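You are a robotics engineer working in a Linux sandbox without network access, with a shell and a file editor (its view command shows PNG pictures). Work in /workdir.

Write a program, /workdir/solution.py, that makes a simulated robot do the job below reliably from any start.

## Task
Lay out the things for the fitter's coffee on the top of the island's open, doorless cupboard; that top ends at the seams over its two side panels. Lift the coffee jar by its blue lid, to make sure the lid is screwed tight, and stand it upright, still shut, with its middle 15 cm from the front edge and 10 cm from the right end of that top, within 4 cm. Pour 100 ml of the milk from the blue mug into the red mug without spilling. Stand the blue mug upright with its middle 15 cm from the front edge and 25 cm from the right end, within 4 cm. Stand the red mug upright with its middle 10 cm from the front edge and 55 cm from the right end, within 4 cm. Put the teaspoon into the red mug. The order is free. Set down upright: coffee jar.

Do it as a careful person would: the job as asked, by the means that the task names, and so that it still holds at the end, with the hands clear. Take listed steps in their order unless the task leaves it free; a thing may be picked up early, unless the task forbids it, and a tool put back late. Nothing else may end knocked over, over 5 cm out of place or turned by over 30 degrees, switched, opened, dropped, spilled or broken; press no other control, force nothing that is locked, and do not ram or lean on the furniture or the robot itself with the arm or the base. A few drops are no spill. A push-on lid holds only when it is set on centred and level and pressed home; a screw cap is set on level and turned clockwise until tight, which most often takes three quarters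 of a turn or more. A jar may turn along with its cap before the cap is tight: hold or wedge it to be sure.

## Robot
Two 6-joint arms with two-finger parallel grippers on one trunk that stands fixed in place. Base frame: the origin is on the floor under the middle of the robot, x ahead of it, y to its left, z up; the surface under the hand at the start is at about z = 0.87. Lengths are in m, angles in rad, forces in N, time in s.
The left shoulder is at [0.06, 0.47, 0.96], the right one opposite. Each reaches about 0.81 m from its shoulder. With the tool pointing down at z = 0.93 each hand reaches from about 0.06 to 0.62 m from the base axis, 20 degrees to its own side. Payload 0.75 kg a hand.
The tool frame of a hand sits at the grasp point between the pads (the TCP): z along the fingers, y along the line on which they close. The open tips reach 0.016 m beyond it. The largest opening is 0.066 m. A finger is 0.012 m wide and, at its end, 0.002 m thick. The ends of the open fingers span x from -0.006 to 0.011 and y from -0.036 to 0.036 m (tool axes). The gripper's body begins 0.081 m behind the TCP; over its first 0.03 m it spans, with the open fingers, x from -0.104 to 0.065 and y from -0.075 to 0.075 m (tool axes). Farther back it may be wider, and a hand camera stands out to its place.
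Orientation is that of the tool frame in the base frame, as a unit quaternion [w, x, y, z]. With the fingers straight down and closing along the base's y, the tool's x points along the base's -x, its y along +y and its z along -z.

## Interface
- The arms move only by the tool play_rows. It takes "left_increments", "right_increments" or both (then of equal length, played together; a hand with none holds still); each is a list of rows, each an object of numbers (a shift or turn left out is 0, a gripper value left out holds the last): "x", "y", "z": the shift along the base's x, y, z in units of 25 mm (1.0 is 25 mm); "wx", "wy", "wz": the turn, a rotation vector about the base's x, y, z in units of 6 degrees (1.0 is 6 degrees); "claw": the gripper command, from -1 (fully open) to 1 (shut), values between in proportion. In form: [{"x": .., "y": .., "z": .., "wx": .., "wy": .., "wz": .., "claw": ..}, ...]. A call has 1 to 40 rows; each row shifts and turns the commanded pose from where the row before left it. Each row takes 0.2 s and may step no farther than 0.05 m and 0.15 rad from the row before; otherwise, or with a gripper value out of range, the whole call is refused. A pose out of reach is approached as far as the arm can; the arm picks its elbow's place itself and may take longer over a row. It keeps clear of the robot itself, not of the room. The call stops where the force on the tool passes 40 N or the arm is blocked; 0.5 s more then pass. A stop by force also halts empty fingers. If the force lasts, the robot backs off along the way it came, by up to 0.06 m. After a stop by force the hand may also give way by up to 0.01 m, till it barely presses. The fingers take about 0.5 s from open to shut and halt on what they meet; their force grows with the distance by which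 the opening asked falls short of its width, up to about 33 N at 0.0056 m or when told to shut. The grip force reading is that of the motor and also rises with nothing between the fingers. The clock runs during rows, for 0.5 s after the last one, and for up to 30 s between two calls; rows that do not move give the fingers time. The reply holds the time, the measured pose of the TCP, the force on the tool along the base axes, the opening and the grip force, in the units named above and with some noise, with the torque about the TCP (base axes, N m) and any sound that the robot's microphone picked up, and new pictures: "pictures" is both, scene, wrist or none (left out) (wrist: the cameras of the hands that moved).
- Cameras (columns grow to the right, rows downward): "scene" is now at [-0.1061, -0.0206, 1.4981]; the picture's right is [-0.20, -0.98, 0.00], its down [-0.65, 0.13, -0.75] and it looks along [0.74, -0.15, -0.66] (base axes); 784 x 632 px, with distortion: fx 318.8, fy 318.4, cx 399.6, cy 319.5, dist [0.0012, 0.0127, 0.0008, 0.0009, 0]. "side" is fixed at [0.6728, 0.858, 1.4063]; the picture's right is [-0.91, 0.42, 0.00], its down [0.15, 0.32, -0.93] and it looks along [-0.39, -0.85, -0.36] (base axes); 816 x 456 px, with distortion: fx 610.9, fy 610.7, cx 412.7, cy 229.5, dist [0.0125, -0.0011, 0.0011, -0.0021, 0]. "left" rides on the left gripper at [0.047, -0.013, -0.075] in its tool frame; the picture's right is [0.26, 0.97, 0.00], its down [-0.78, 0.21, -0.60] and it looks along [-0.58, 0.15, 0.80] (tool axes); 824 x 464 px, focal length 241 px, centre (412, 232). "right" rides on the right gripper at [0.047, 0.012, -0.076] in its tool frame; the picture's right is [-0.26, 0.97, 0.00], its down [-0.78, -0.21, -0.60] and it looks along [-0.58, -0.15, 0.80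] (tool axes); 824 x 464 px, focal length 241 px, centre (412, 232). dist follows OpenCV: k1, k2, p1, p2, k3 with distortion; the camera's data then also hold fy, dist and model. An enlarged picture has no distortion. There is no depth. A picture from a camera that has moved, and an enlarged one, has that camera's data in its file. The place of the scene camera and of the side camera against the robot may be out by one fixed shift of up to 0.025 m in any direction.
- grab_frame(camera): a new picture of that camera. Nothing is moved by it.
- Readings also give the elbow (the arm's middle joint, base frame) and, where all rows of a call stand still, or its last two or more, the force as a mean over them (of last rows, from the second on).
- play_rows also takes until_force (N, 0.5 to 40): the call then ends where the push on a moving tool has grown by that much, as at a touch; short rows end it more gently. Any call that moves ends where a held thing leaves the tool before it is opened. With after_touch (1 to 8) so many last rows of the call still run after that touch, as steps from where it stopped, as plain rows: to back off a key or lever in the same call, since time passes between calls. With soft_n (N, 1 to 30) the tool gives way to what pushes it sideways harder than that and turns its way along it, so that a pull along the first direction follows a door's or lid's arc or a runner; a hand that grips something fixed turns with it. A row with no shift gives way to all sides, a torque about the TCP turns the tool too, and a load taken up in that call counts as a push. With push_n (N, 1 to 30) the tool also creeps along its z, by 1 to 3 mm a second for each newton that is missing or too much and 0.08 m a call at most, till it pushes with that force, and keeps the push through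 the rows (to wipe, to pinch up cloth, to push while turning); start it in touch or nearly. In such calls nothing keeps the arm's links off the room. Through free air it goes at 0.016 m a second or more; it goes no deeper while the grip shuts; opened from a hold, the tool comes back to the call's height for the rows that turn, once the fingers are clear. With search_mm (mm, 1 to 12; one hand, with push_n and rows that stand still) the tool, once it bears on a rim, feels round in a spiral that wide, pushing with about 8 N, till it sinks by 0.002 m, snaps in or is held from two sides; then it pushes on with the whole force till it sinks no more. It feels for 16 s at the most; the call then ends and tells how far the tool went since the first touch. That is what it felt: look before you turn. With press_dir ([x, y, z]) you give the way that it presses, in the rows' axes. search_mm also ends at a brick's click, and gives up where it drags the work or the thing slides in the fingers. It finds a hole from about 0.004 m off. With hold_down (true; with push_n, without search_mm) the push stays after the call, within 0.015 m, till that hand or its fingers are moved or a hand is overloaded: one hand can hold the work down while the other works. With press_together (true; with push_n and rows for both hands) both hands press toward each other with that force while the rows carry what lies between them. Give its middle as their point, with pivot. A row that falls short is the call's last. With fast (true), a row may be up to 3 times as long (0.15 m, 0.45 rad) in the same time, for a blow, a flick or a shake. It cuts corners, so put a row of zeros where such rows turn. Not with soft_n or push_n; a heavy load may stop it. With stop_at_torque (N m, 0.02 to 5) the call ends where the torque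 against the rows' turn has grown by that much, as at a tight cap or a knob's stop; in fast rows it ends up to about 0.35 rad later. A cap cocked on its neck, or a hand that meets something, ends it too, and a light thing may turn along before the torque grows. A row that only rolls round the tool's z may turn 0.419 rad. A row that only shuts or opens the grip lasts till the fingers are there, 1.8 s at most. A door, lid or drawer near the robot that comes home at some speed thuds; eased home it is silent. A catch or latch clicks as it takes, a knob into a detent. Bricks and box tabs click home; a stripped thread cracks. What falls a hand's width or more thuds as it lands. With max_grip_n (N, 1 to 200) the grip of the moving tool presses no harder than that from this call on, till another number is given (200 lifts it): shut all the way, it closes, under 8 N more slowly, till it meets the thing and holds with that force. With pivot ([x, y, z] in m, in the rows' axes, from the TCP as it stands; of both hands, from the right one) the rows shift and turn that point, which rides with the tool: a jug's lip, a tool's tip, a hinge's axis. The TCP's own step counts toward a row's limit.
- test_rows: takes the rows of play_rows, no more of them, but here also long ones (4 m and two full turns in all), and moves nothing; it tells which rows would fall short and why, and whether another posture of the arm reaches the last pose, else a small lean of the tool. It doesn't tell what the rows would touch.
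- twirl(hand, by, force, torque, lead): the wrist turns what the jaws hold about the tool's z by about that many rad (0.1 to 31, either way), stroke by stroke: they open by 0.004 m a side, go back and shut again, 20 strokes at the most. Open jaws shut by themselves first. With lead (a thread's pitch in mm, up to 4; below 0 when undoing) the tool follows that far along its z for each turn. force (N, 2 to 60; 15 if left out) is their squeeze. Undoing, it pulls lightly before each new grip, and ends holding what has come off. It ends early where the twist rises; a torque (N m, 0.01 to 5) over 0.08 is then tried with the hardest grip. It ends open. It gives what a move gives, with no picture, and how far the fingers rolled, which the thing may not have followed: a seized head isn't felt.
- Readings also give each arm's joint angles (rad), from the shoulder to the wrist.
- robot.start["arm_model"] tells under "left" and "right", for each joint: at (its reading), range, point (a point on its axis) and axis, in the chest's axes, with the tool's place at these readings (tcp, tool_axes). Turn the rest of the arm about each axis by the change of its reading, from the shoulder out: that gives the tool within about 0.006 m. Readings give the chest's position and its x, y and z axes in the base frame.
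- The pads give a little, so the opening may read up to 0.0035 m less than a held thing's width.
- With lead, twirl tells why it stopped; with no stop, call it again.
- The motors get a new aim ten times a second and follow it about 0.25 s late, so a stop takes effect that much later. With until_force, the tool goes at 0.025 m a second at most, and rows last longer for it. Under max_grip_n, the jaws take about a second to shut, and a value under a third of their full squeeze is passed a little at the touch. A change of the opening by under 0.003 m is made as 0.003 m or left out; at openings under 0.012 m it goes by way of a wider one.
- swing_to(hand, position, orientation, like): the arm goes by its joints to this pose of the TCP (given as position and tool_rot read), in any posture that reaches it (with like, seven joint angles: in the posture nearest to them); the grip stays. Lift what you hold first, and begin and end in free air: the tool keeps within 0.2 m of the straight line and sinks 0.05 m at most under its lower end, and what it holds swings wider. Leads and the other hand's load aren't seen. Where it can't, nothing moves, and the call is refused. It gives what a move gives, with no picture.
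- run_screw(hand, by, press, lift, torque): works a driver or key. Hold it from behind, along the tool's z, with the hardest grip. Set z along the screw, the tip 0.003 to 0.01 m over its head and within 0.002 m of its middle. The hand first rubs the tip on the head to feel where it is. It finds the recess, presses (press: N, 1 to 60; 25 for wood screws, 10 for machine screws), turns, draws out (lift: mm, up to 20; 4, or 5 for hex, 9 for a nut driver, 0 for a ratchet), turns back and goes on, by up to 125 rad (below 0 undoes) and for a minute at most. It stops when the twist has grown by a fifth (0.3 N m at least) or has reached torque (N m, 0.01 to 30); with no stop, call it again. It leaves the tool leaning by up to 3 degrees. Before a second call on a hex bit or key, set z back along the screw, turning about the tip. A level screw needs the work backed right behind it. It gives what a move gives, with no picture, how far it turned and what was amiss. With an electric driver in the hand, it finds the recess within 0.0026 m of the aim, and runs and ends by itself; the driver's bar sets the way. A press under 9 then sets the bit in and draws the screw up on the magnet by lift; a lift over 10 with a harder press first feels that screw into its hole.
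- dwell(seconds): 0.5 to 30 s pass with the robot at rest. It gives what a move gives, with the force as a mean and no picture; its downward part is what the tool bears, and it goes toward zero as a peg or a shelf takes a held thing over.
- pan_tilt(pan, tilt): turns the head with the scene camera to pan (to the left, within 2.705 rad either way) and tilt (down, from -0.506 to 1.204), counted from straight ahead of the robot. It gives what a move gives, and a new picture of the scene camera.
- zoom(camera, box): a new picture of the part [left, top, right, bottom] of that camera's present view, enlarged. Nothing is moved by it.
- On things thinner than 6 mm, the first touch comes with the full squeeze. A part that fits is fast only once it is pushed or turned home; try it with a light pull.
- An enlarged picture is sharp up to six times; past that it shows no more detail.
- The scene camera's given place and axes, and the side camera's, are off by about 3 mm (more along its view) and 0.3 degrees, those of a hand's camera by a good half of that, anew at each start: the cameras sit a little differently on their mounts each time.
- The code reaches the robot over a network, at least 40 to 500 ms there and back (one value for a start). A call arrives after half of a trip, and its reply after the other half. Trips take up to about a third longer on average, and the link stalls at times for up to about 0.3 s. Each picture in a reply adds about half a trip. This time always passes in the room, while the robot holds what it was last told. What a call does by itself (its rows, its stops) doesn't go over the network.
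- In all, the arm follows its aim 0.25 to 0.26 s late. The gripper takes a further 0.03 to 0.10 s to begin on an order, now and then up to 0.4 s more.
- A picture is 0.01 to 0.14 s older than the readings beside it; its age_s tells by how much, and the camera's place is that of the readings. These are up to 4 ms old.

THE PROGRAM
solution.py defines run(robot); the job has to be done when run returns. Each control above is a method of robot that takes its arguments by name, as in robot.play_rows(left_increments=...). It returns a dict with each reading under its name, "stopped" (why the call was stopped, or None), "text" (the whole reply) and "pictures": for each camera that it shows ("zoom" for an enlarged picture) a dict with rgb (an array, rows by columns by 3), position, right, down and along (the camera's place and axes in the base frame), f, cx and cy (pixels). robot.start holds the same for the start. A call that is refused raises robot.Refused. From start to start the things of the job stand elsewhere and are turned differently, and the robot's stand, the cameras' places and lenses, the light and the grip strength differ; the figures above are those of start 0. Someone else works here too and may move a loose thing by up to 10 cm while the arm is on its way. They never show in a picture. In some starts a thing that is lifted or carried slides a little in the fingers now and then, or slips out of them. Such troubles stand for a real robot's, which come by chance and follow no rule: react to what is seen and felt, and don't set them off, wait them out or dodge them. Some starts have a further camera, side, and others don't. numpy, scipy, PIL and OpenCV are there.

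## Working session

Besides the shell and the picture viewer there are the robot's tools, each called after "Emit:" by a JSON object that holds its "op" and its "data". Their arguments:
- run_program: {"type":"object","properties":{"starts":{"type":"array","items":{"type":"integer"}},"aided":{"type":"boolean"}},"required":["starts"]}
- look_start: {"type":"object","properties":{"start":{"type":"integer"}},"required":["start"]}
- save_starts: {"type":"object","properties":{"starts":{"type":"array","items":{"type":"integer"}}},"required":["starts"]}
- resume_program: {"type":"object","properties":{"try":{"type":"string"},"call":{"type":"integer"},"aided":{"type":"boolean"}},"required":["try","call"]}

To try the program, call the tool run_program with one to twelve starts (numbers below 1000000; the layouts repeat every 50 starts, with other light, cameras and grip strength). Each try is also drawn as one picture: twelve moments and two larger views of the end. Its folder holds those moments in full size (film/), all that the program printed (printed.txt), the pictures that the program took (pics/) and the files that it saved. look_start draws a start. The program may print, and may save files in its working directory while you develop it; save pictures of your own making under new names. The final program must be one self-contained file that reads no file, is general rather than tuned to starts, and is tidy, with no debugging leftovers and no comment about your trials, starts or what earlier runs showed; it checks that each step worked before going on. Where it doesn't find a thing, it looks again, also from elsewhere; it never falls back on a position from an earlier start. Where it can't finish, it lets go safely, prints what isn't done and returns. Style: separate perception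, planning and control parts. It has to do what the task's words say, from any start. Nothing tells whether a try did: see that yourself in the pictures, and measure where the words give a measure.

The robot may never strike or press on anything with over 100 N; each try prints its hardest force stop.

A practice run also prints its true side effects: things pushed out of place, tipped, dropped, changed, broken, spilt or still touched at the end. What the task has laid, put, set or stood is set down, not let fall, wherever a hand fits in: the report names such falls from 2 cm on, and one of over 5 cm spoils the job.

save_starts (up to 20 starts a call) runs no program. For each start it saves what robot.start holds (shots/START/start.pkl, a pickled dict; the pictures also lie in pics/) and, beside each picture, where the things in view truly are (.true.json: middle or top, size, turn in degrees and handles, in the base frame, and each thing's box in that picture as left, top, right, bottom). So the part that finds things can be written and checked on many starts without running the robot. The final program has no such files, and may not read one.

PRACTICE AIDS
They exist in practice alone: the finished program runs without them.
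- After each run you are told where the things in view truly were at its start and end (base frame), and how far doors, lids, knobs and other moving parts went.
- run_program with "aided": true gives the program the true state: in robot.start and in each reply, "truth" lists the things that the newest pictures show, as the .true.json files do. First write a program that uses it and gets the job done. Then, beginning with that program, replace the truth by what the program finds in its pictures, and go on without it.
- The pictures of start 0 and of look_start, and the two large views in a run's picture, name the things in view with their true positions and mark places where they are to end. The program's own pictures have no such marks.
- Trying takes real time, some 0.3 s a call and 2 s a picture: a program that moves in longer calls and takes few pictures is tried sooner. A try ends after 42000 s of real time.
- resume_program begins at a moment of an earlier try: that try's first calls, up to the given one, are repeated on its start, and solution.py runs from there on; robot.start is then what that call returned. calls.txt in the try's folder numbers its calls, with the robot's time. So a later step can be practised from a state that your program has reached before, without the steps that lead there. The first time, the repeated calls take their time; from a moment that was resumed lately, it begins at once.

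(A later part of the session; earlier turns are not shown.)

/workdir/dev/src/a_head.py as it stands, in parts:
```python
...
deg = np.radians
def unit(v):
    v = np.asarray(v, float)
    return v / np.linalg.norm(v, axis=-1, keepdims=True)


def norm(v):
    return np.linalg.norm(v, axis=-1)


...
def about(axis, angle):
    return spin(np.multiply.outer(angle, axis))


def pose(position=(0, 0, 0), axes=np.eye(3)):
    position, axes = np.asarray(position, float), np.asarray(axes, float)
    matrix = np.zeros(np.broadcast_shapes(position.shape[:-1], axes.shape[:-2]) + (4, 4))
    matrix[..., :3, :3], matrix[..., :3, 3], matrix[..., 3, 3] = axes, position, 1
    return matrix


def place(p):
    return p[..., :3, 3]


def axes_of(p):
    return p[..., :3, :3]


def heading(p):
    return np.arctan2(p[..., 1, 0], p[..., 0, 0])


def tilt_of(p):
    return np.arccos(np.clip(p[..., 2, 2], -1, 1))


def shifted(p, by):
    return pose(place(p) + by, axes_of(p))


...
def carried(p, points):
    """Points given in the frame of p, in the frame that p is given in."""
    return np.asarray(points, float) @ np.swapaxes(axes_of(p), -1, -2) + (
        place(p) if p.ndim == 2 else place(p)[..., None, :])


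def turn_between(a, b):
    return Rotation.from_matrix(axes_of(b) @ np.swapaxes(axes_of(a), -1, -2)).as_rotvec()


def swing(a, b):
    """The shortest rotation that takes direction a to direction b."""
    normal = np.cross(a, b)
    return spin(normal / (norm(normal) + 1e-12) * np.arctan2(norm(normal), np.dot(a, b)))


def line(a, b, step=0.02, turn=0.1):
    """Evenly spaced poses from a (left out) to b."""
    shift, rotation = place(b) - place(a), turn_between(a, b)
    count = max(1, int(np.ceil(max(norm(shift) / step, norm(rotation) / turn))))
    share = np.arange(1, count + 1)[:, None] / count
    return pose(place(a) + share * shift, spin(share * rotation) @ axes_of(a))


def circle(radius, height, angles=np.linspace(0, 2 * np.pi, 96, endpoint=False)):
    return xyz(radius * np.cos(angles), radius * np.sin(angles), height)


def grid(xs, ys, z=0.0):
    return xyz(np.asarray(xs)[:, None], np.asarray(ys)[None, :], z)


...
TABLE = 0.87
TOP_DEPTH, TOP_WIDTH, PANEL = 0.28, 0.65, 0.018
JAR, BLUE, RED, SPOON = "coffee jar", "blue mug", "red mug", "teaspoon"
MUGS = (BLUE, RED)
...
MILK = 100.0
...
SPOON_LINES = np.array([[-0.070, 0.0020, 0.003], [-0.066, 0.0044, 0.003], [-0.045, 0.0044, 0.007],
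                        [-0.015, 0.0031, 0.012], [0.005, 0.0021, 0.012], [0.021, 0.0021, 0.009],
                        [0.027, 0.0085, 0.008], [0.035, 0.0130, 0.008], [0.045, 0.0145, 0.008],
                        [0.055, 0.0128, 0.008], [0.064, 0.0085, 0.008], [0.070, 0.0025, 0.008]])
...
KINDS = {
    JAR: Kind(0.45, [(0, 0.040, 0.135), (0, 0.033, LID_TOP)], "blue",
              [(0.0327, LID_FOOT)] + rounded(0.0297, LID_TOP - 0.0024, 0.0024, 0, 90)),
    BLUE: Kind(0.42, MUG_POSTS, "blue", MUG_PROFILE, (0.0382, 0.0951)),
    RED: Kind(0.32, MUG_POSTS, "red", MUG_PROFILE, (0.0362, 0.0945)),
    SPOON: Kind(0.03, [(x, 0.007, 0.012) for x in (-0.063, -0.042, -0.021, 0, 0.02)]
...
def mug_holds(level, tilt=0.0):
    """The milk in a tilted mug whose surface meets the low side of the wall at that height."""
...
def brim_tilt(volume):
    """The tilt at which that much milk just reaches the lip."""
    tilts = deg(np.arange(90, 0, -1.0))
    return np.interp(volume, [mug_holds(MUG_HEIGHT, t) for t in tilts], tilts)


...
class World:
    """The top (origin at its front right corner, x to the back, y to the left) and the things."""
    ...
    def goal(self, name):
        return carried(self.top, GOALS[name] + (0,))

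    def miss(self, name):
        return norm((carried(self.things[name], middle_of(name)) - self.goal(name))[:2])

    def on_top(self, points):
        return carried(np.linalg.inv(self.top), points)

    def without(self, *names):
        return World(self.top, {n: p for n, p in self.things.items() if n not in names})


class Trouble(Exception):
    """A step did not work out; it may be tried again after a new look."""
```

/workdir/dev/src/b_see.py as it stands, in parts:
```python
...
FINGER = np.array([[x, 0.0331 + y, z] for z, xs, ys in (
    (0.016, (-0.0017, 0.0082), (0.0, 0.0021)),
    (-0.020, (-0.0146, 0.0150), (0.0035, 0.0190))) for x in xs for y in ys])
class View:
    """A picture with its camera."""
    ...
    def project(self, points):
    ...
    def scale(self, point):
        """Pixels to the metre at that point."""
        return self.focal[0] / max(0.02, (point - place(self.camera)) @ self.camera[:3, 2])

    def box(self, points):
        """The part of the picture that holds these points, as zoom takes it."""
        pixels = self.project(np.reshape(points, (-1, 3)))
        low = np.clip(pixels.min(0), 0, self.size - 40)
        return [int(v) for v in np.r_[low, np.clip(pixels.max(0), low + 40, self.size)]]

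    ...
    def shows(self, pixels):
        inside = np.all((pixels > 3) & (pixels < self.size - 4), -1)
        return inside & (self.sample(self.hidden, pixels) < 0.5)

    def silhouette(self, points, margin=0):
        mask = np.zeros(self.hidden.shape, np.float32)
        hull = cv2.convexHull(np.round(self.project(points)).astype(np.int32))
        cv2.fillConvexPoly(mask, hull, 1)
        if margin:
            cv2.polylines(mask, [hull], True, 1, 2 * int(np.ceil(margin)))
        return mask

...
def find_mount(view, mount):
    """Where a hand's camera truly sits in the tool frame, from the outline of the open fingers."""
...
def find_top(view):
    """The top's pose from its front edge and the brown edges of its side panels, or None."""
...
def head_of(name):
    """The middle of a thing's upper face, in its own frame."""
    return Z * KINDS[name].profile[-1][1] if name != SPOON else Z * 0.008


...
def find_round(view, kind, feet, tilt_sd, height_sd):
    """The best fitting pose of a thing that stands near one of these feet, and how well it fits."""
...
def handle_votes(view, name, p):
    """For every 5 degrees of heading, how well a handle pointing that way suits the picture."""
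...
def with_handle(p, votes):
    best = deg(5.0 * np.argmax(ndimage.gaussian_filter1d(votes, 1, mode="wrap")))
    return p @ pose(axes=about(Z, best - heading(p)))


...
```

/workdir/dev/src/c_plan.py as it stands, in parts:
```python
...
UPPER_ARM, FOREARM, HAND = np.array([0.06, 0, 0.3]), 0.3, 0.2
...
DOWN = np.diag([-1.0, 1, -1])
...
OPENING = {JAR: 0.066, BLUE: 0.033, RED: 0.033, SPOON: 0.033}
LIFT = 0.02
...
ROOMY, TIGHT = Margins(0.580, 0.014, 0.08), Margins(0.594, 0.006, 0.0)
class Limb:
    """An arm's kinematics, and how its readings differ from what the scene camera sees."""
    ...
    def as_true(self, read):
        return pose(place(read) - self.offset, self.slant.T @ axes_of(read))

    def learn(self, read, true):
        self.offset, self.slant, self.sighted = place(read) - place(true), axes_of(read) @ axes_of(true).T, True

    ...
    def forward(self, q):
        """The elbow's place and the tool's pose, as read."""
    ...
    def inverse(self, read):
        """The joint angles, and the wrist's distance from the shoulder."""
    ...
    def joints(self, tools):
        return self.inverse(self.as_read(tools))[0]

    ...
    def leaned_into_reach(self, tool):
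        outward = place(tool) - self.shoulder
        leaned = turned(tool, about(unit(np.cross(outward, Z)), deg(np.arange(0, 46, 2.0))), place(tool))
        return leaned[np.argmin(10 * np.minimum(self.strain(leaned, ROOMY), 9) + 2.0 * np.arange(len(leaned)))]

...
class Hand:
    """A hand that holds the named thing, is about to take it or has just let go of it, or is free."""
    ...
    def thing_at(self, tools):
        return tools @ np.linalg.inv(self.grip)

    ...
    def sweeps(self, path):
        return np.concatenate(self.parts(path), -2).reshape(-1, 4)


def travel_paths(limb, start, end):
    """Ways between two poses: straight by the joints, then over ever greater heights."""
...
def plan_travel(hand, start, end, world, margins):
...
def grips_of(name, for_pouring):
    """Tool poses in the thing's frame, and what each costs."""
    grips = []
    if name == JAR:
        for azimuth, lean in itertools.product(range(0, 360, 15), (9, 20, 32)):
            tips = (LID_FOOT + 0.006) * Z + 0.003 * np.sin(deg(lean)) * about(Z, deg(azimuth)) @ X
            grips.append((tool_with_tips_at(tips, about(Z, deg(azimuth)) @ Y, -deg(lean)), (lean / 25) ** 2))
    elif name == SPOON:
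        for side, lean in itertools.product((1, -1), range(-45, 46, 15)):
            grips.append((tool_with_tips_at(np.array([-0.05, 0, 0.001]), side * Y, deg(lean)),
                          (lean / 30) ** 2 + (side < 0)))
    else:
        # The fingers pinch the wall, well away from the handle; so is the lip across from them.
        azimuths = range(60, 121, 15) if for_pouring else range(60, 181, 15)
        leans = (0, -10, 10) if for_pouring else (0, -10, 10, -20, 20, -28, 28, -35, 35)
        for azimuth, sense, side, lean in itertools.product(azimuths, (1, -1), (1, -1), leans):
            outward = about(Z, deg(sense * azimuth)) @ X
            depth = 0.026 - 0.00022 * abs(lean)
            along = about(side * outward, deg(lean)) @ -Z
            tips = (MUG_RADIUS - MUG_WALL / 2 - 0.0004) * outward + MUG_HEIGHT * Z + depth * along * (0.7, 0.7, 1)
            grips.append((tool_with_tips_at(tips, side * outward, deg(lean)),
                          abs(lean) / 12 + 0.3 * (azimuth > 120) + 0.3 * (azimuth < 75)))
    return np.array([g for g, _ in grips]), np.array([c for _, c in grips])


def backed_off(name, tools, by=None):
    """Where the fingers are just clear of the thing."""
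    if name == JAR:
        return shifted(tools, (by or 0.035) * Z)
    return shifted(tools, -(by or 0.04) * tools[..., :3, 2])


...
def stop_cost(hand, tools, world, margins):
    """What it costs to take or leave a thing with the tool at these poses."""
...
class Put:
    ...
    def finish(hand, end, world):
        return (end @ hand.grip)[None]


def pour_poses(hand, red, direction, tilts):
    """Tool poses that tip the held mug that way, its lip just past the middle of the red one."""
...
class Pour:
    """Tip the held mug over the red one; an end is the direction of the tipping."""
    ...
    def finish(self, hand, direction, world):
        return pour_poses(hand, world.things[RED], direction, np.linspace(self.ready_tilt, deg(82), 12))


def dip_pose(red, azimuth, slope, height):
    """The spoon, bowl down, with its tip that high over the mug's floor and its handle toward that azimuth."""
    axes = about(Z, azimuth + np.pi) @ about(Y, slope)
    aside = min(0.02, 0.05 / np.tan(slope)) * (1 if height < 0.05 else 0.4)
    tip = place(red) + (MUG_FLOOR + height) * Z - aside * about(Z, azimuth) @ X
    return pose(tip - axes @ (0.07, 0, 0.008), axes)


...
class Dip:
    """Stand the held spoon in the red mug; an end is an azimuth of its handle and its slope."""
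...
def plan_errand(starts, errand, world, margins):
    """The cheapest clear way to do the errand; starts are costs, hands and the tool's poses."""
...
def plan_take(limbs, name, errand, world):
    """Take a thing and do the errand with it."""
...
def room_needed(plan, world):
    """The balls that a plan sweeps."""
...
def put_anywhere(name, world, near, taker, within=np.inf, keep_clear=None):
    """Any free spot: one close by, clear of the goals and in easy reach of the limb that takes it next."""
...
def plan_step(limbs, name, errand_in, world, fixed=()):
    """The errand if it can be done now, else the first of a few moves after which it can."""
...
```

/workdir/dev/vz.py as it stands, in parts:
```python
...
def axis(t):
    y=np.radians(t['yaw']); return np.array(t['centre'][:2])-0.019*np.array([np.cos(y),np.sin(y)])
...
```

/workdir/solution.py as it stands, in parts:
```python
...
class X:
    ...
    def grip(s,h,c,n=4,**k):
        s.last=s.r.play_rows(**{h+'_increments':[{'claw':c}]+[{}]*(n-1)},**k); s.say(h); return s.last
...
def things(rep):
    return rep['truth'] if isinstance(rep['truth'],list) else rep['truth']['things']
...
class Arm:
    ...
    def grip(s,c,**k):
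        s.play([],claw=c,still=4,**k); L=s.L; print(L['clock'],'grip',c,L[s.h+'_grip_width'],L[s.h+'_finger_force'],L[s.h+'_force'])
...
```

```bash
cd /workdir; cat > dev/src/d_arm.py <<'E'
# ======================================================================================
# Control
# ======================================================================================

SHIFT_UNIT, TURN_UNIT = 0.025, deg(6)
JOINT_STIFFNESS = np.array([43, 265, 227, 78, 37, 10.4])


def hide_balls(view, spheres):
    for sphere in spheres:
        if (sphere[:3] - place(view.camera)) @ view.camera[:3, 2] > 0.05:
            centre = tuple(int(v) for v in view.project(sphere[:3]))
            cv2.circle(view.hidden, centre, int((sphere[3] + 0.008) * view.scale(sphere[:3])), 1, -1)


class Arm:
    """Moves one arm, allowing for its soft joints and their friction, and works its camera."""

    def __init__(self, robot, side):
        self.robot, self.side, self.limb = robot, side, Limb(side)
        self.hand = Hand(self.limb)
        self.note(robot.start)
        self.command = self.q - np.mean(self.slack(self.q), 0)
        view = View(robot.start["pictures"][side])
        self.given_mount = np.linalg.inv(self.read) @ view.camera
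        self.mount = find_mount(view, self.given_mount)

    def note(self, reply):
        w, x, y, z = reply[self.side + "_tool_rot"]
        self.read = pose(reply[self.side + "_position"], Rotation.from_quat([x, y, z, w]).as_matrix())
        self.q = self.limb.inverse(self.read)[0]
        self.width = reply[self.side + "_grip_width"]

    @property
    def tool(self):
        return self.limb.as_true(self.read)

    def slack(self, q):
        """The least and the most by which each joint comes to rest beyond its command."""
        tools = self.limb.forward(np.vstack([q, q + 1e-4 * np.eye(6)]))[1]
        weight = 9.8 * KINDS[self.hand.name].mass if self.hand.holding else 0
        sag = weight * (tools[0, 2, 3] - tools[1:, 2, 3]) / 1e-4 / JOINT_STIFFNESS
        reach = norm((place(tools[0]) - HAND * tools[0, :3, 2] - self.limb.shoulder)[:2])
        return (np.array([-3, -1, -3, -3, -3, -3]) * 1e-3 + np.minimum(1.6 * sag, 0.3 * sag),
                np.array([3, 80 * reach, 16, 3, 3, 3]) * 1e-3 + np.maximum(1.6 * sag, 0.3 * sag))

    def play(self, rows):
        for first in range(0, len(rows), 40):
            reply = self.robot.play_rows(**{self.side + "_increments": rows[first:first + 40]})
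            self.note(reply)
            if reply["stopped"]:
                self.command = self.q - np.mean(self.slack(self.q), 0)
                raise Trouble(f"the {self.side} arm stopped: {reply['stopped']}")

    def send(self, commands, opening=None):
        """Play joint commands, the first of which is the present one."""
        corners, rows = self.limb.forward(np.array(commands))[1], []
        for start, end in zip(corners, corners[1:]):
            stages = np.concatenate([start[None], line(start, end, 0.048, 0.145)])
            steps = np.c_[np.diff(place(stages), axis=0) / SHIFT_UNIT, turn_between(stages[:-1], stages[1:]) / TURN_UNIT]
            rows += [dict(zip(("x", "y", "z", "wx", "wy", "wz"), map(float, step))) for step in steps]
        if opening is not None:
            rows[0]["claw"] = 1 - opening / 0.033
        self.command = commands[-1]
        self.play(rows)

    def follow(self, path, opening=None):
        """Each joint's command leads by its slack on the side toward which it moves."""
        low, high = self.slack(self.q)
        beyond = np.clip(self.q - self.command, low, high)
        commands, share, passed = [self.q - beyond], (beyond - low) / (high - low), self.q
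        for q in self.limb.joints(path):
            moves = abs(q - passed) > 0.001
            share, passed = np.where(moves, q < passed, share), np.where(moves, q, passed)
            low, high = self.slack(q)
            commands.append(q - low - share * (high - low))
        self.send(commands, opening)

    def move(self, target, step=0.01, within=None, opening=None):
        self.follow(line(self.tool, target, step, 0.08), opening)
        for _ in range(4 if within else 0):
            if norm(place(self.tool) - place(target)) > within:
                self.follow(target[None])

    def touch_down(self, expected):
        """Lower the tool till it stays behind its command; it should do so within the expected way."""
        start, way = self.limb.forward(self.command)[1], 0.0
        height = place(self.read)[2]
        for stage in (expected + 0.007, 0.006, 0.006, 0.006):
            lowered = line(shifted(start, -way * Z), shifted(start, -(way + stage) * Z), 0.003)
            self.send([self.command, *self.limb.inverse(lowered)[0]])
            way += stage
            if way - (height - place(self.read)[2]) > 0.005:
                return
        raise Trouble("nothing was felt under the hand")

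    def relax(self):
        """Take the push off the tool, so that it doesn't jump when the fingers move."""
        self.send([self.command, self.q - np.mean(self.slack(self.q), 0)])

    def set_fingers(self, opening):
        self.play([{"claw": 1 - opening / 0.033}, {}, {}])

    def look(self, points):
        """An enlarged picture from the hand's camera of these points."""
        whole = View(self.robot.start["pictures"][self.side])
        whole.camera = self.tool @ self.mount
        view = View(self.robot.zoom(camera=self.side, box=whole.box(points))["pictures"]["zoom"])
        self.read = view.camera @ np.linalg.inv(self.given_mount)
        view.camera = self.tool @ self.mount
        finger = np.vstack([FINGER, FINGER[4:] + 0.7 * (FINGER[4:] - FINGER[:4])]) + (self.width / 2 - 0.0331) * Y
        for side in (1, -1):
            margin = 0.001 * view.scale(place(self.tool))
            view.hidden = np.maximum(view.hidden, view.silhouette(carried(self.tool, finger * (1, side, 1)), margin))
        return view

    def correct(self, seen, known):
        """What the hand found at the first pose truly is at the second."""
        self.limb.learn(self.read, known @ np.linalg.inv(seen) @ self.tool)


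class Head:
    """Works the scene camera."""

    def __init__(self, robot):
        self.robot, self.too_high, self.whole = robot, 0.0, None

    def aim(self, pan, tilt):
        self.whole = self.view_of(self.robot.pan_tilt(pan=pan, tilt=tilt)["pictures"]["scene"])

    def look(self, points):
        return self.view_of(self.robot.zoom(camera="scene", box=self.whole.box(points))["pictures"]["zoom"])

    def view_of(self, picture):
        view = View(picture)
        view.camera = shifted(view.camera, -self.too_high * Z)
        return view


E
cat > dev/src/e_job.py <<'E'
# ======================================================================================
# The job
# ======================================================================================

HEAD_POSES = [(-0.1, 0.88), (-0.35, 0.8), (0.15, 0.95)]
GOOD_FIT = {JAR: 0.55, BLUE: 0.42, RED: 0.38, SPOON: 0.25}
GRIP_WIDTHS = {JAR: (0.059, 0.0655), BLUE: (0.0015, 0.012), RED: (0.0015, 0.012), SPOON: (0.001, 0.012)}
PLACE_TOLERANCE, MILK_TOLERANCE = 0.024, 12.0
TILT_ALLOWANCE = deg(1.0)  # milk stands a little higher than the lip before it runs


def around(name, p, margin):
    """Points that span a thing and some room round it."""
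    return np.vstack([carried(p, circle(radius + margin, h)[::12] + x * X)
                      for x, radius, height in KINDS[name].posts for h in (-0.3 * margin, height + 0.3 * margin)])


def headed(name, p):
    """A frame in the middle of a thing's upper face that leaves out the turn about its axis."""
    return pose(carried(p, head_of(name)), swing(Z, p[:3, 2]))


class Job:
    def __init__(self, robot):
        self.robot, self.head = robot, Head(robot)
        self.arms = {side: Arm(robot, side) for side in ("left", "right")}
        self.limbs = [arm.limb for arm in self.arms.values()]
        self.world, self.handles = None, {}
        self.jar_lifted = self.spoon_in = False
        self.in_blue, self.in_red = None, 0.0

    # ---- Looking ---------------------------------------------------------------------

    def scene(self, points, with_arms=True):
        view = self.head.look(points)
        for arm in self.arms.values():
            if with_arms:
                hide_balls(view, replace(arm.hand, holding=False).sweeps(arm.tool[None]))
        return view

    def overview(self):
        return self.scene(carried(self.world.top, np.vstack(
            [grid((-0.05, TOP_DEPTH + 0.02), (-0.04, TOP_WIDTH + 0.04), z).reshape(-1, 3) for z in (0, 0.12)])))

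    def find_the_top(self):
        """Find the top, and the scene camera's true height from the things that stand on it."""
        feet = grid(np.arange(0.15, 0.68, 0.007), np.arange(-0.55, 0.42, 0.007), TABLE).reshape(-1, 3)
        for pan, tilt in HEAD_POSES:
            self.head.aim(pan, tilt)
            view = self.scene(grid((0.17, 0.66), (-0.58, 0.42), TABLE))
            fits = [(find_round(view, KINDS[n], feet, 0.002, 0.03), n) for n in (JAR, BLUE, RED)]
            errors = [place(p)[2] - TABLE for (p, fit), n in fits if fit > GOOD_FIT[n]]
            error = np.median(errors) if errors else 0.0
            self.head.too_high += error
            view.camera = shifted(view.camera, -error * Z)
            top = find_top(view)
            if top is not None:
                self.world = World(top)
                return
        raise Trouble("the cupboard's top was not found")

    def spot(self, view, name, world, exact=True):
        """Where this picture shows the thing standing or lying on the top, or None."""
        if name == SPOON:
            p, fit = find_spoon(view, world)
            if view.shows(view.project(carried(p, SPOON_LINES * (1, 0, 1)))).mean() < 0.9:
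                return None
        else:
            feet = carried(world.top, grid(np.arange(0, TOP_DEPTH + 0.02, 0.006),
                                           np.arange(-0.05, TOP_WIDTH + 0.06, 0.006)).reshape(-1, 3))
            p, fit = find_round(view, KINDS[name], feet, *((0.002, 0.001) if exact else (0.05, 0.02)))
        if fit < GOOD_FIT[name]:
            return None
        p = pose(place(p) * (1, 1, 0) + TABLE * Z, about(Z, heading(p)))
        if name in MUGS:
            votes, old = handle_votes(view, name, p), world.things.get(name)
            if old is not None and norm(place(old) - place(p)) < 0.02:
                votes += 2 * np.cos(deg(np.arange(0, 360, 5.0)) - heading(old))
            self.handles[name], p = votes, with_handle(p, votes)
        return p

    def loose_things(self):
        held = [arm.hand.name for arm in self.arms.values() if arm.hand.holding]
        return [n for n in (JAR, BLUE, RED, SPOON) if n not in held and not (n == SPOON and self.spoon_in)]

    def other_views(self):
        """Views for what the usual one doesn't show: with the head turned, then from the hands."""
        for pan, tilt in HEAD_POSES[1:] + HEAD_POSES[:1]:
            self.head.aim(pan, tilt)
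            yield self.overview(), True
        for arm, across in ((self.arms["left"], 0.50), (self.arms["right"], 0.18)):
            middle = carried(self.world.top, (TOP_DEPTH / 2, across, 0))
            outward = middle - arm.limb.shoulder
            above = pose(middle + 0.27 * Z, about(Z, np.arctan2(outward[1], outward[0])) @ DOWN)
            self.travel(arm, arm.limb.leaned_into_reach(above))
            view = arm.look(middle + grid((-0.15, 0.15), (-0.22, 0.22)))
            self.rest(arm)
            yield view, False

    def survey(self):
        """With the arms at rest, find everything anew."""
        missing, views = self.loose_things(), self.other_views()
        view, exact = self.overview(), True
        while True:
            for name in list(missing):
                p = self.spot(view, name, self.world, exact)
                if p is not None:
                    self.world.things[name] = p
                    missing.remove(name)
            if not missing:
                return
            view, exact = next(views, (None, None))
            if view is None:
                self.world = self.world.without(*missing)
                return

    def glance(self):
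        """While an arm is at work, note what can be seen, and tell whether anything has been moved."""
        view, moved = self.overview(), False
        for name in self.loose_things():
            p, old = self.spot(view, name, self.world), self.world.things.get(name)
            if p is not None and old is not None and norm(place(p) - place(old)) > 0.012:
                self.world.things[name], moved = p, True
        return moved

    def sight(self, arm, name, within):
        """Find a thing with the hand's camera, and learn from it where the hand truly is."""
        known = self.world.things[name]
        view = arm.look(around(name, known, within + 0.005))
        if name == SPOON:
            seen, fit = find_spoon(view, self.world, known, within)
        else:
            steps = np.linspace(-within, within, 13)
            feet = place(known) + np.vstack([grid(steps, steps, z).reshape(-1, 3) for z in (-0.008, 0, 0.008)])
            seen, fit = fit_round(view, KINDS[name], known, 0.03, 0.01) if within < 0.02 else (None, 0)
            if fit < 0.6:
                seen, fit = max((seen, fit), find_round(view, KINDS[name], feet, 0.06, 0.02), key=lambda f: f[1])
        if fit < GOOD_FIT[name] or tilt_of(seen) > deg(12):
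            raise Trouble(f"the {name} is not where it was seen")
        if name == SPOON:
            self.world.things[name] = pose(place(known), axes_of(seen))
        elif name in MUGS:
            votes = self.handles[name] + handle_votes(view, name, seen)
            self.world.things[name] = with_handle(known, votes)
        arm.correct(headed(name, seen), headed(name, known))
        for limb in self.limbs:
            if not limb.sighted:
                limb.offset = arm.limb.offset
        return view, seen

    def check_hold(self, arm):
        """Make sure that the thing is still in the fingers, and see how it sits there now."""
        name = arm.hand.name
        if not GRIP_WIDTHS[name][0] < arm.width < GRIP_WIDTHS[name][1]:
            raise Trouble(f"the {name} is not in the fingers")
        if name != SPOON:
            expected = arm.hand.thing_at(arm.tool)
            view = arm.look(around(name, expected, 0.01))
            seen, fit = fit_round(view, KINDS[name], arm.hand.thing_at(arm.tool), 0.1, 0.02)
            if fit < GOOD_FIT[name]:
                raise Trouble(f"the {name} doesn't sit in the fingers as it should")
            arm.hand = replace(arm.hand, grip=np.linalg.inv(seen) @ arm.tool)

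    def locate_load(self, arm, view=None):
        """See with the scene camera where the held thing truly is; tell whether it could be seen."""
        name, expected = arm.hand.name, arm.hand.thing_at(arm.tool)
        if name == SPOON:
            return False
        view = view or self.scene(around(name, expected, 0.04), with_arms=False)
        seen, fit = fit_round(view, KINDS[name], expected, 0.06, 0.01)
        if fit < GOOD_FIT[name] + 0.05 or norm(place(seen) - place(expected)) > 0.03:
            return False
        arm.correct(expected, seen)
        return True

    # ---- Handling --------------------------------------------------------------------

    def travel(self, arm, target, opening=None):
        path = self.world and plan_travel(arm.hand, arm.tool, target, self.world, TIGHT)
        if path is None:
            path = list(travel_paths(arm.limb, arm.tool, target))[0 if place(arm.tool)[2] > TABLE + 0.22 else 3]
        arm.follow(path[1:], opening)

    def rest(self, arm):
        arm.hand = Hand(arm.limb)
        self.travel(arm, arm.limb.as_true(arm.limb.rest), 0.066)

    def reach_for(self, arm, plan):
        """Hover over the thing and make sure that the plan still holds."""
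        name = plan.hand.name
        arm.follow(plan.approach[1:])
        if self.glance():
            raise Trouble("something was moved")
        view, seen = self.sight(arm, name, 0.035)
        if not np.isfinite(stop_cost(plan.hand, (self.world.things[name] @ plan.hand.grip)[None], self.world, TIGHT))[0]:
            raise Trouble(f"the {name} has to be taken in another way")
        return view, seen

    def grasp(self, arm, hand):
        name = hand.name

        def tool():
            return self.world.things[name] @ hand.grip

        # The lid is nearly as wide as the jaws open: they go down short of its middle and slide on.
        short = 0.015 * unit(tool()[:3, 0] * (1, 1, 0)) * (name == JAR)
        arm.hand = replace(hand, holding=False)
        arm.move(shifted(backed_off(name, tool()), short), within=0.002, opening=OPENING[name])
        self.sight(arm, name, 0.012)
        if name == JAR:
            arm.move(shifted(tool(), short), 0.006, within=0.0012)
            self.sight(arm, name, 0.012)
            arm.move(shifted(tool(), short), 0.006, within=0.001)
            arm.move(tool(), 0.002)
        elif name == SPOON:
            arm.move(shifted(tool(), 0.012 * Z), 0.006, within=0.002)
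            arm.touch_down(0.012)
            arm.relax()
        else:
            arm.move(tool(), 0.007, within=0.002)
        arm.set_fingers(0)
        arm.hand = hand
        if not GRIP_WIDTHS[name][0] < arm.width < GRIP_WIDTHS[name][1]:
            raise Trouble(f"the fingers missed the {name}")
        self.world = self.world.without(name)
        arm.move(shifted(arm.tool, LIFT * Z), 0.005)
        self.check_hold(arm)

    def carry(self, arm, errand):
        """Take the held thing to where the errand is done, and give the end that was chosen."""
        plan = plan_errand([(0, arm.hand, arm.tool)], errand, self.world, TIGHT)
        if plan is None:
            raise Trouble(f"there is no clear way for the {arm.hand.name}")
        arm.follow(plan.carry[1:])
        self.check_hold(arm)
        return plan.end

    def set_down(self, arm, end):
        name = arm.hand.name
        self.locate_load(arm)
        end = pose(place(end), about(Z, heading(arm.hand.thing_at(arm.tool))))
        arm.move(shifted(end, 0.009 * Z) @ arm.hand.grip, 0.006)
        arm.touch_down(place(arm.hand.thing_at(arm.tool))[2] - TABLE)
        self.world.things[name] = end
        self.let_go(arm)

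    def let_go(self, arm):
        name = arm.hand.name
        arm.hand = replace(arm.hand, holding=False)
        arm.relax()
        arm.set_fingers(OPENING[name])
        arm.move(backed_off(name, arm.tool, 0.045), 0.007)
        self.rest(arm)

    def lift_jar(self, arm):
        """Raise the jar well clear of the top, hanging by its lid."""
        low = arm.tool
        arm.move(shifted(low, 0.05 * Z))
        self.check_hold(arm)
        self.jar_lifted = True
        arm.move(low)

    # ---- Milk and spoon --------------------------------------------------------------

    def milk_in(self, name, view=None, seen=None):
        """The milk in a standing mug by a close look, or None where its line isn't plain."""
        if view is None:
            view = self.scene(around(name, self.world.things[name], 0.02))
            seen, _ = fit_round(view, KINDS[name], self.world.things[name], 0.003, 0.003)
        level, plainness = milk_level(view, seen)
        return mug_holds(level) if plainness > 0.3 else None

    def pour(self, arm, errand, direction):
        def tools(tilts):
            return pour_poses(arm.hand, self.world.things[RED], direction, tilts)

        for _ in range(4):
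            both = [around(n, p, 0.03) for n, p in ((RED, self.world.things[RED]), (BLUE, arm.hand.thing_at(arm.tool)))]
            view = self.scene(np.vstack(both), with_arms=False)
            red, fit = fit_round(view, KINDS[RED], self.world.things[RED], 0.003, 0.002)
            if fit < GOOD_FIT[RED] or norm(place(red) - place(self.world.things[RED])) > 0.012:
                raise Trouble("the red mug is not where it was seen")
            self.world.things[RED] = pose(place(red), axes_of(self.world.things[RED]))
            if not self.locate_load(arm, view):
                raise Trouble("the blue mug can't be seen over the red one")
            target = tools(errand.ready_tilt)
            if norm(place(target) - place(arm.tool)) < 0.004 and norm(turn_between(arm.tool, target)) < deg(2):
                break
            arm.move(target, 0.006, within=0.002)
        else:
            raise Trouble("the blue mug didn't come to rest over the red one")
        amount = min(MILK - self.in_red, self.in_blue - 3)
        last = min(brim_tilt(self.in_blue - amount) + TILT_ALLOWANCE, deg(88))
        count = int((last - errand.ready_tilt) / deg(2)) + 1
        self.in_blue, self.in_red = self.in_blue - amount, self.in_red + amount
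        arm.follow(tools(np.r_[np.linspace(errand.ready_tilt, last, count + 1)[1:], [last] * 6]))
        self.at_full_tilt(arm, last)
        arm.follow(tools(np.r_[np.arange(last - deg(5), deg(35), -deg(5)), [deg(35)] * 4]))

    def at_full_tilt(self, arm, last):
        pass

    def put_blue_down(self, arm):
        """After pouring: where the right arm can take it, and out of the spoon's way."""
        dip = SPOON in self.world.things and plan_take(self.limbs, SPOON, Dip(), self.world)
        errand = put_anywhere(BLUE, self.world, place(arm.tool), self.arms["right"].limb,
                              keep_clear=room_needed(dip, self.world) if dip else None)
        self.set_down(arm, self.carry(arm, errand))

    def dip(self, arm, end):
        if self.glance():
            raise Trouble("something was moved")
        arm.move(dip_pose(self.world.things[RED], *end, 0.115) @ arm.hand.grip, within=0.003)
        self.above_mug(arm)
        arm.follow(Dip.finish(arm.hand, end, self.world))
        self.spoon_in = True
        self.let_go(arm)

    def above_mug(self, arm):
        pass

    # ---- The order of work -------------------------------------------------------------

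    def carry_out(self, plan):
        arm, name, errand = self.arms[plan.hand.limb.side], plan.hand.name, plan.errand
        view, seen = self.reach_for(arm, plan)
        self.grasp(arm, plan.hand)
        end = self.carry(arm, errand)
        if isinstance(errand, Pour):
            self.pour(arm, errand, end)
            self.put_blue_down(arm)
        elif isinstance(errand, Dip):
            self.dip(arm, end)
        else:
            if name == JAR and not self.jar_lifted and norm(place(end) - self.world.goal(JAR)) < PLACE_TOLERANCE:
                self.lift_jar(arm)
            self.set_down(arm, end)

    def recover(self, arm):
        """After trouble: set down what is still held, and bring the arm to rest."""
        name = arm.hand.name
        if arm.hand.holding and name not in self.world.things and arm.width > GRIP_WIDTHS[name][0]:
            self.glance()
            errand = put_anywhere(name, self.world, place(arm.hand.thing_at(arm.tool)), arm.limb)
            plan = plan_errand([(0, arm.hand, arm.tool)], errand, self.world, TIGHT)
            if plan:
                arm.follow(plan.carry[1:])
            self.set_down(arm, plan.end if plan else pose(place(arm.hand.thing_at(arm.tool)) * (1, 1, 0) + TABLE * Z))
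        elif name:
            self.let_go(arm)
        else:
            self.rest(arm)

    def pouring(self, world):
        return Pour(max(brim_tilt(self.in_blue) - deg(14), deg(30)))

    def steps(self):
        """Each step's words, whether it is done, the thing that it takes, its errand and what has to stay."""
        def stands(name):
            return name in self.world.things and self.world.miss(name) < PLACE_TOLERANCE

        def to_goal(name):
            return functools.partial(put_at_goal, name)

        return [("lifting the jar and standing it in its place", lambda: self.jar_lifted and stands(JAR), JAR, to_goal(JAR), ()),
                ("standing the red mug in its place", lambda: stands(RED), RED, to_goal(RED), ()),
                ("pouring the milk", lambda: self.in_red > MILK - MILK_TOLERANCE, BLUE, self.pouring, (RED,)),
                ("putting the spoon into the red mug", lambda: self.spoon_in, SPOON, lambda world: Dip(), (RED,)),
                ("standing the blue mug in its place", lambda: stands(BLUE), BLUE, to_goal(BLUE), ())]

    def work(self):
        for arm in self.arms.values():
            self.rest(arm)
        self.find_the_top()
        self.survey()
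        self.in_blue = self.milk_in(BLUE)
        for _, (words, done, name, errand_in, fixed) in itertools.product(range(3), self.steps()):
            for _ in range(7):
                if done() or any(n not in self.world.things for n in (name, *fixed)):
                    break
                plan = plan_step(self.limbs, name, errand_in, self.world, fixed)
                if plan is None:
                    break
                try:
                    self.carry_out(plan)
                except Trouble as trouble:
                    print(f"While {words}: {trouble}.")
                    self.recover(self.arms[plan.hand.limb.side])
                self.survey()


def run(robot):
    job = Job(robot)
    try:
        job.work()
    except Trouble as trouble:
        print(f"Giving up: {trouble}.")
    undone = [words for words, done, *_ in job.steps() if job.world is None or not done()]
    print("Not done: " + "; ".join(undone) + "." if undone else "The coffee things are laid out.")
E
cat > dev/src/z_debug.py <<'E'


# ================= DEBUG (dev builds only) =================
import time as _time, pickle as _pickle
np.set_printoptions(precision=1, suppress=True, linewidth=200)
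_LOG = open('log.txt', 'w'); _S = dict(truth={}, clock=0, n=0, pic=0)
def log(*a):
    print(f"[{_S['n']} t{_S['clock']:.0f}]", *a, file=_LOG, flush=True)
def _truth(name):
    return _S['truth'].get(name)
class _Proxy:
    def __init__(s, r): s._r = r; s.start = r.start; s.Refused = r.Refused; s._see(r.start)
    def _see(s, rep):
        _S['clock'] = rep.get('clock', _S['clock'])
        if 'zoom' in rep.get('pictures', {}) or 'scene' in rep.get('pictures', {}): _S['pic'] += 1
        if rep.get('stopped'): log('STOPPED', rep['stopped'], '|', rep['text'][:300])
        t = rep.get('text', '')
        if any(w in t for w in ('thud', 'heard', 'sound', 'click', 'crack')): log('SOUND', [l for l in t.split('\n') if any(w in l for w in ('thud', 'heard', 'sound', 'click', 'crack'))])
        if rep.get('truth'):
            T = rep['truth'] if isinstance(rep['truth'], list) else rep['truth']['things']; _S['mugs'] = [t for t in T if t['name'] == 'mug']
            for t in T: _S['truth'][t['name']] = t
    def __getattr__(s, k):
        f = getattr(s._r, k)
        def call(**kw):
            rep = f(**kw); _S['n'] += 1; s._see(rep); return rep
        return call
def _wrap(cls, name, after=None, before=None):
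    f = getattr(cls, name)
    def g(self, *a, **k):
        b = before(self, *a, **k) if before else None
        r = f(self, *a, **k)
        if after: after(self, r, b, *a, **k)
        return r
    setattr(cls, name, g)
def _mm(v): return np.round(np.asarray(v) * 1e3, 1)
def _w(job): return ' '.join(f"{n.split()[0]}{np.round(job.world.on_top(place(p))[:2]*1e3).astype(int)}{np.degrees(heading(p)):.0f}" for n, p in job.world.things.items())
def _tr(name):
    if name in MUGS: return [(t['centre'], t['yaw'], t['tilt']) for t in _S.get('mugs', [])]
    t = _truth(name); return t and (t['centre'], t['yaw'], t['tilt'])
_fit0 = fit_round; _fs0 = find_spoon; _ml0 = milk_level
def fit_round(view, kind, *a, **k):
    r = _fit0(view, kind, *a, **k); _S['fit'] = r[1]; _S['last'] = (view, kind, r[0]); return r
def find_spoon(*a, **k):
    r = _fs0(*a, **k); _S['fit'] = r[1]; return r
def milk_level(view, p):
    r = _ml0(view, p); log(f'level {r[0]*1e3:.1f} plain {r[1]:.2f} ml {mug_holds(r[0]):.0f}'); return r
def _slant(arm): return np.degrees(Rotation.from_matrix(arm.limb.slant).as_rotvec())
_wrap(Job, 'survey', lambda j, r, b: log('survey', _w(j)))
_wrap(Job, 'glance', lambda j, r, b: r and log('MOVED', _w(j)))
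_wrap(Job, 'find_the_top', lambda j, r, b: log('top', _mm(place(j.world.top)), np.degrees(heading(j.world.top)), 'dz', _mm(j.head.too_high), 'mounts', [_mm(place(a.mount) - place(a.given_mount)) for a in j.arms.values()]))
_wrap(Job, 'carry_out', before=lambda j, p: log('PLAN', p.hand.limb.side, p.hand.name, type(p.errand).__name__, 'lean', round(np.degrees(np.arccos(-p.hand.grip[2, 2]))), 'az', round(np.degrees(np.arctan2(p.hand.grip[1, 3], p.hand.grip[0, 3]))), 'end', _mm(j.world.on_top(place(p.end))[:2]) if isinstance(p.errand, Put) else np.degrees(p.end)))
_wrap(Job, 'sight', lambda j, r, b, arm, n, w: log(f" sight {_S['fit']:.2f} off", _mm(arm.limb.offset), 'slant', _slant(arm), f"head {np.degrees(heading(j.world.things[n])):.0f}"))
def _hold(j, r, b, arm):
    a, c = np.linalg.inv(b), np.linalg.inv(arm.hand.grip); h = head_of(arm.hand.name)
    log(f" hold {_S['fit']:.2f} w {arm.width*1e3:.1f} moved", _mm(carried(c, h) - carried(a, h)), np.degrees(turn_between(a, c)), _tr(arm.hand.name) if arm.hand.name not in MUGS else '')
_wrap(Job, 'check_hold', _hold, lambda j, arm: arm.hand.grip)
_wrap(Job, 'locate_load', lambda j, r, b, arm, *a: log(f" locate {r} {_S['fit']:.2f} off", _mm(arm.limb.offset), 'slant', _slant(arm), f'tilt {np.degrees(tilt_of(arm.hand.thing_at(arm.tool))):.1f}'))
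_wrap(Arm, 'touch_down', lambda a, r, b, e: log(f" touch exp {e*1e3:.1f} went {(b[0]-place(a.read)[2])*1e3:.1f} calls {_S['n']-b[1]}"), lambda a, e: (place(a.read)[2], _S['n']))
def _full(j, arm, last):
    e = arm.hand.thing_at(arm.tool); v = j.scene(np.vstack([around(BLUE, e, 0.02), around(RED, j.world.things[RED], 0.02)]), False); p, q = _fit0(v, KINDS[BLUE], e, 0.06, 0.01)
    log(f" FULL want {np.degrees(last):.1f} read {np.degrees(tilt_of(e)):.1f} seen {np.degrees(tilt_of(p)):.1f} q {q:.2f} d", _mm(place(p) - place(e)), _tr(BLUE))
Job.at_full_tilt = _full
def _above(j, arm):
    e = arm.hand.thing_at(arm.tool); j.scene(np.vstack([around(SPOON, e, 0.04), around(RED, j.world.things[RED], 0.02)]), False)
    log(' ABOVE spoon believed', _mm(carried(e, 0.007 * Z)), f'{np.degrees(tilt_of(e)):.0f}', 'red', _mm(place(j.world.things[RED])), _tr(SPOON), _tr(RED))
Job.above_mug = _above
def _after_pour(j, r, b, arm): j.milk_in(RED); j.milk_in(BLUE)
_wrap(Job, 'put_blue_down', _after_pour)
_wrap(Job, 'recover', before=lambda j, arm: log('RECOVER', arm.hand.name, arm.hand.holding, arm.width, f"fit {_S.get('fit',0):.2f} pic {_S['pic']}"))
_run0 = run
def run(robot):
    _run0(_Proxy(robot))
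E
sed -i 's/for side, lean in itertools.product((1, -1), range(-45, 46, 15)):/for side, lean in itertools.product((1,), range(-45, 46, 15)):/' dev/src/c_plan.py
cat > mk.sh <<'E'
#!/bin/bash
cd /workdir/dev/src; cat a_head.py b_see.py c_plan.py d_arm.py e_job.py "$@" > /workdir/solution.py; python3 -m py_compile /workdir/solution.py; wc -l /workdir/solution.py
E
chmod +x mk.sh; ./mk.sh z_debug.py
```

```text
1734 /workdir/solution.py
```

Emit:
{"op": "run_program", "data": {"starts": [1], "aided": true}}

```text
start 1: the program ran to its end; ended at 531 s after 240 calls; force stops 0; side effects: none; picture: runs/012_start1/film.png
truly, at the start (base frame, m): coffee jar middle [0.451, -0.236, 0.951], turned 97.0 degrees; island open cupboard top top [0.35, -0.075, 0.87], turned -90.0 degrees; mug middle [0.387, 0.186, 0.917], turned 111.0 degrees; mug middle [0.391, 0.026, 0.917], turned -169.0 degrees; teaspoon middle [0.273, -0.077, 0.877], turned 177.0 degrees; lid middle [0.451, -0.236, 1.023], turned 97.0 degrees; battery two release catch middle [0.492, 0.391, 0.908], turned to -0.0 degrees (shut 0.0, open 12.0)
truly, at the end (base frame, m): coffee jar middle [0.36, -0.299, 0.951], turned 104.0 degrees; island open cupboard top top [0.35, -0.075, 0.87], turned -90.0 degrees; mug middle [0.438, 0.106, 0.917], turned -20.0 degrees; mug middle [0.313, 0.154, 0.917], turned 69.0 degrees; teaspoon middle [0.323, 0.162, 0.945], turned -146.0 degrees; lid middle [0.36, -0.299, 1.023], turned 104.0 degrees; tool battery middle [0.486, 0.448, 0.908], turned -86.0 degrees; battery two release catch middle [0.492, 0.391, 0.908], turned to -0.0 degrees (shut 0.0, open 12.0); long spirit level middle [0.549, -0.511, 0.898], turned 92.0 degrees;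 cordless drill middle [0.602, 0.469, 0.903], turned -86.0 degrees; cordless drill trigger middle [0.614, 0.441, 0.902], slid to -0.0 (shut 0.0, open 0.009)
truly, parts that move: battery two release catch turns from 0 (shut) to 12 (open) degrees: -0 at the start, -0 to -0 on the way, -0 at the end; cordless drill trigger slides from 0 (shut) to 9 (open) mm: -0 at the start, -0 to -0 on the way, -0 at the end; last cleat screw slides from 0 (shut) to 18 (open) mm: 0 at the start, 0 to 0 on the way, 0 at the end; middle cleat screw slides from 0 (shut) to 18 (open) mm: 0 at the start, 0 to 0 on the way, 0 at the end; cordless drill chuck turns from 0 (shut) to 360 (open) degrees: -0 at the start, -0 to -0 on the way, -0 at the end
While standing the red mug in its place: the red mug is not where it was seen.
While standing the red mug in its place: the red mug is not where it was seen.
While standing the red mug in its place: the red mug is not where it was seen.
While standing the red mug in its place: the red mug is not where it was seen.
While standing the blue mug in its place: the blue mug is not where it was seen.
While standing the blue mug in its place: the blue mug is not where it was seen.
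While standing the blue mug in its place: the blue mug is not where it was seen.
While standing the blue mug in its place: the blue mug is not where it was seen.
While standing the blue mug in its place: the blue mug is not where it was seen.
While standing the blue mug in its place: the blue mug is not where it was seen.
While standing the blue mug in its place: the blue mug is not where it was seen.
While standing the blue mug in its place: the blue mug is not where it was seen.
While standing the blue mug in its place: the blue mug is not where it was seen.
While standing the blue mug in its place: the blue mug is not where it was seen.
While standing the blue mug in its place: the blue mug is not where it was seen.
While standing the blue mug in its place: the blue mug is not where it was seen.
While standing the blue mug in its place: the blue mug is not where it was seen.
While standing the blue mug in its place: the blue mug is not where it was seen.
While standing the blue mug in its place: the blue mug is not where it was seen.
While standing the blue mug in its place: the blue mug is not where it was seen.
While standing the blue mug in its place: the blue mug is not where it was seen.
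While standing the blue mug in its place: the blue mug is not where it was seen.
While standing the blue mug in its place: the blue mug is not where it was seen.
While standing the blue mug in its place: the blue mug is not where it was seen.
While standing the blue mug in its place: the blue mug is not where it was seen.
Not done: standing the blue mug in its place.
```

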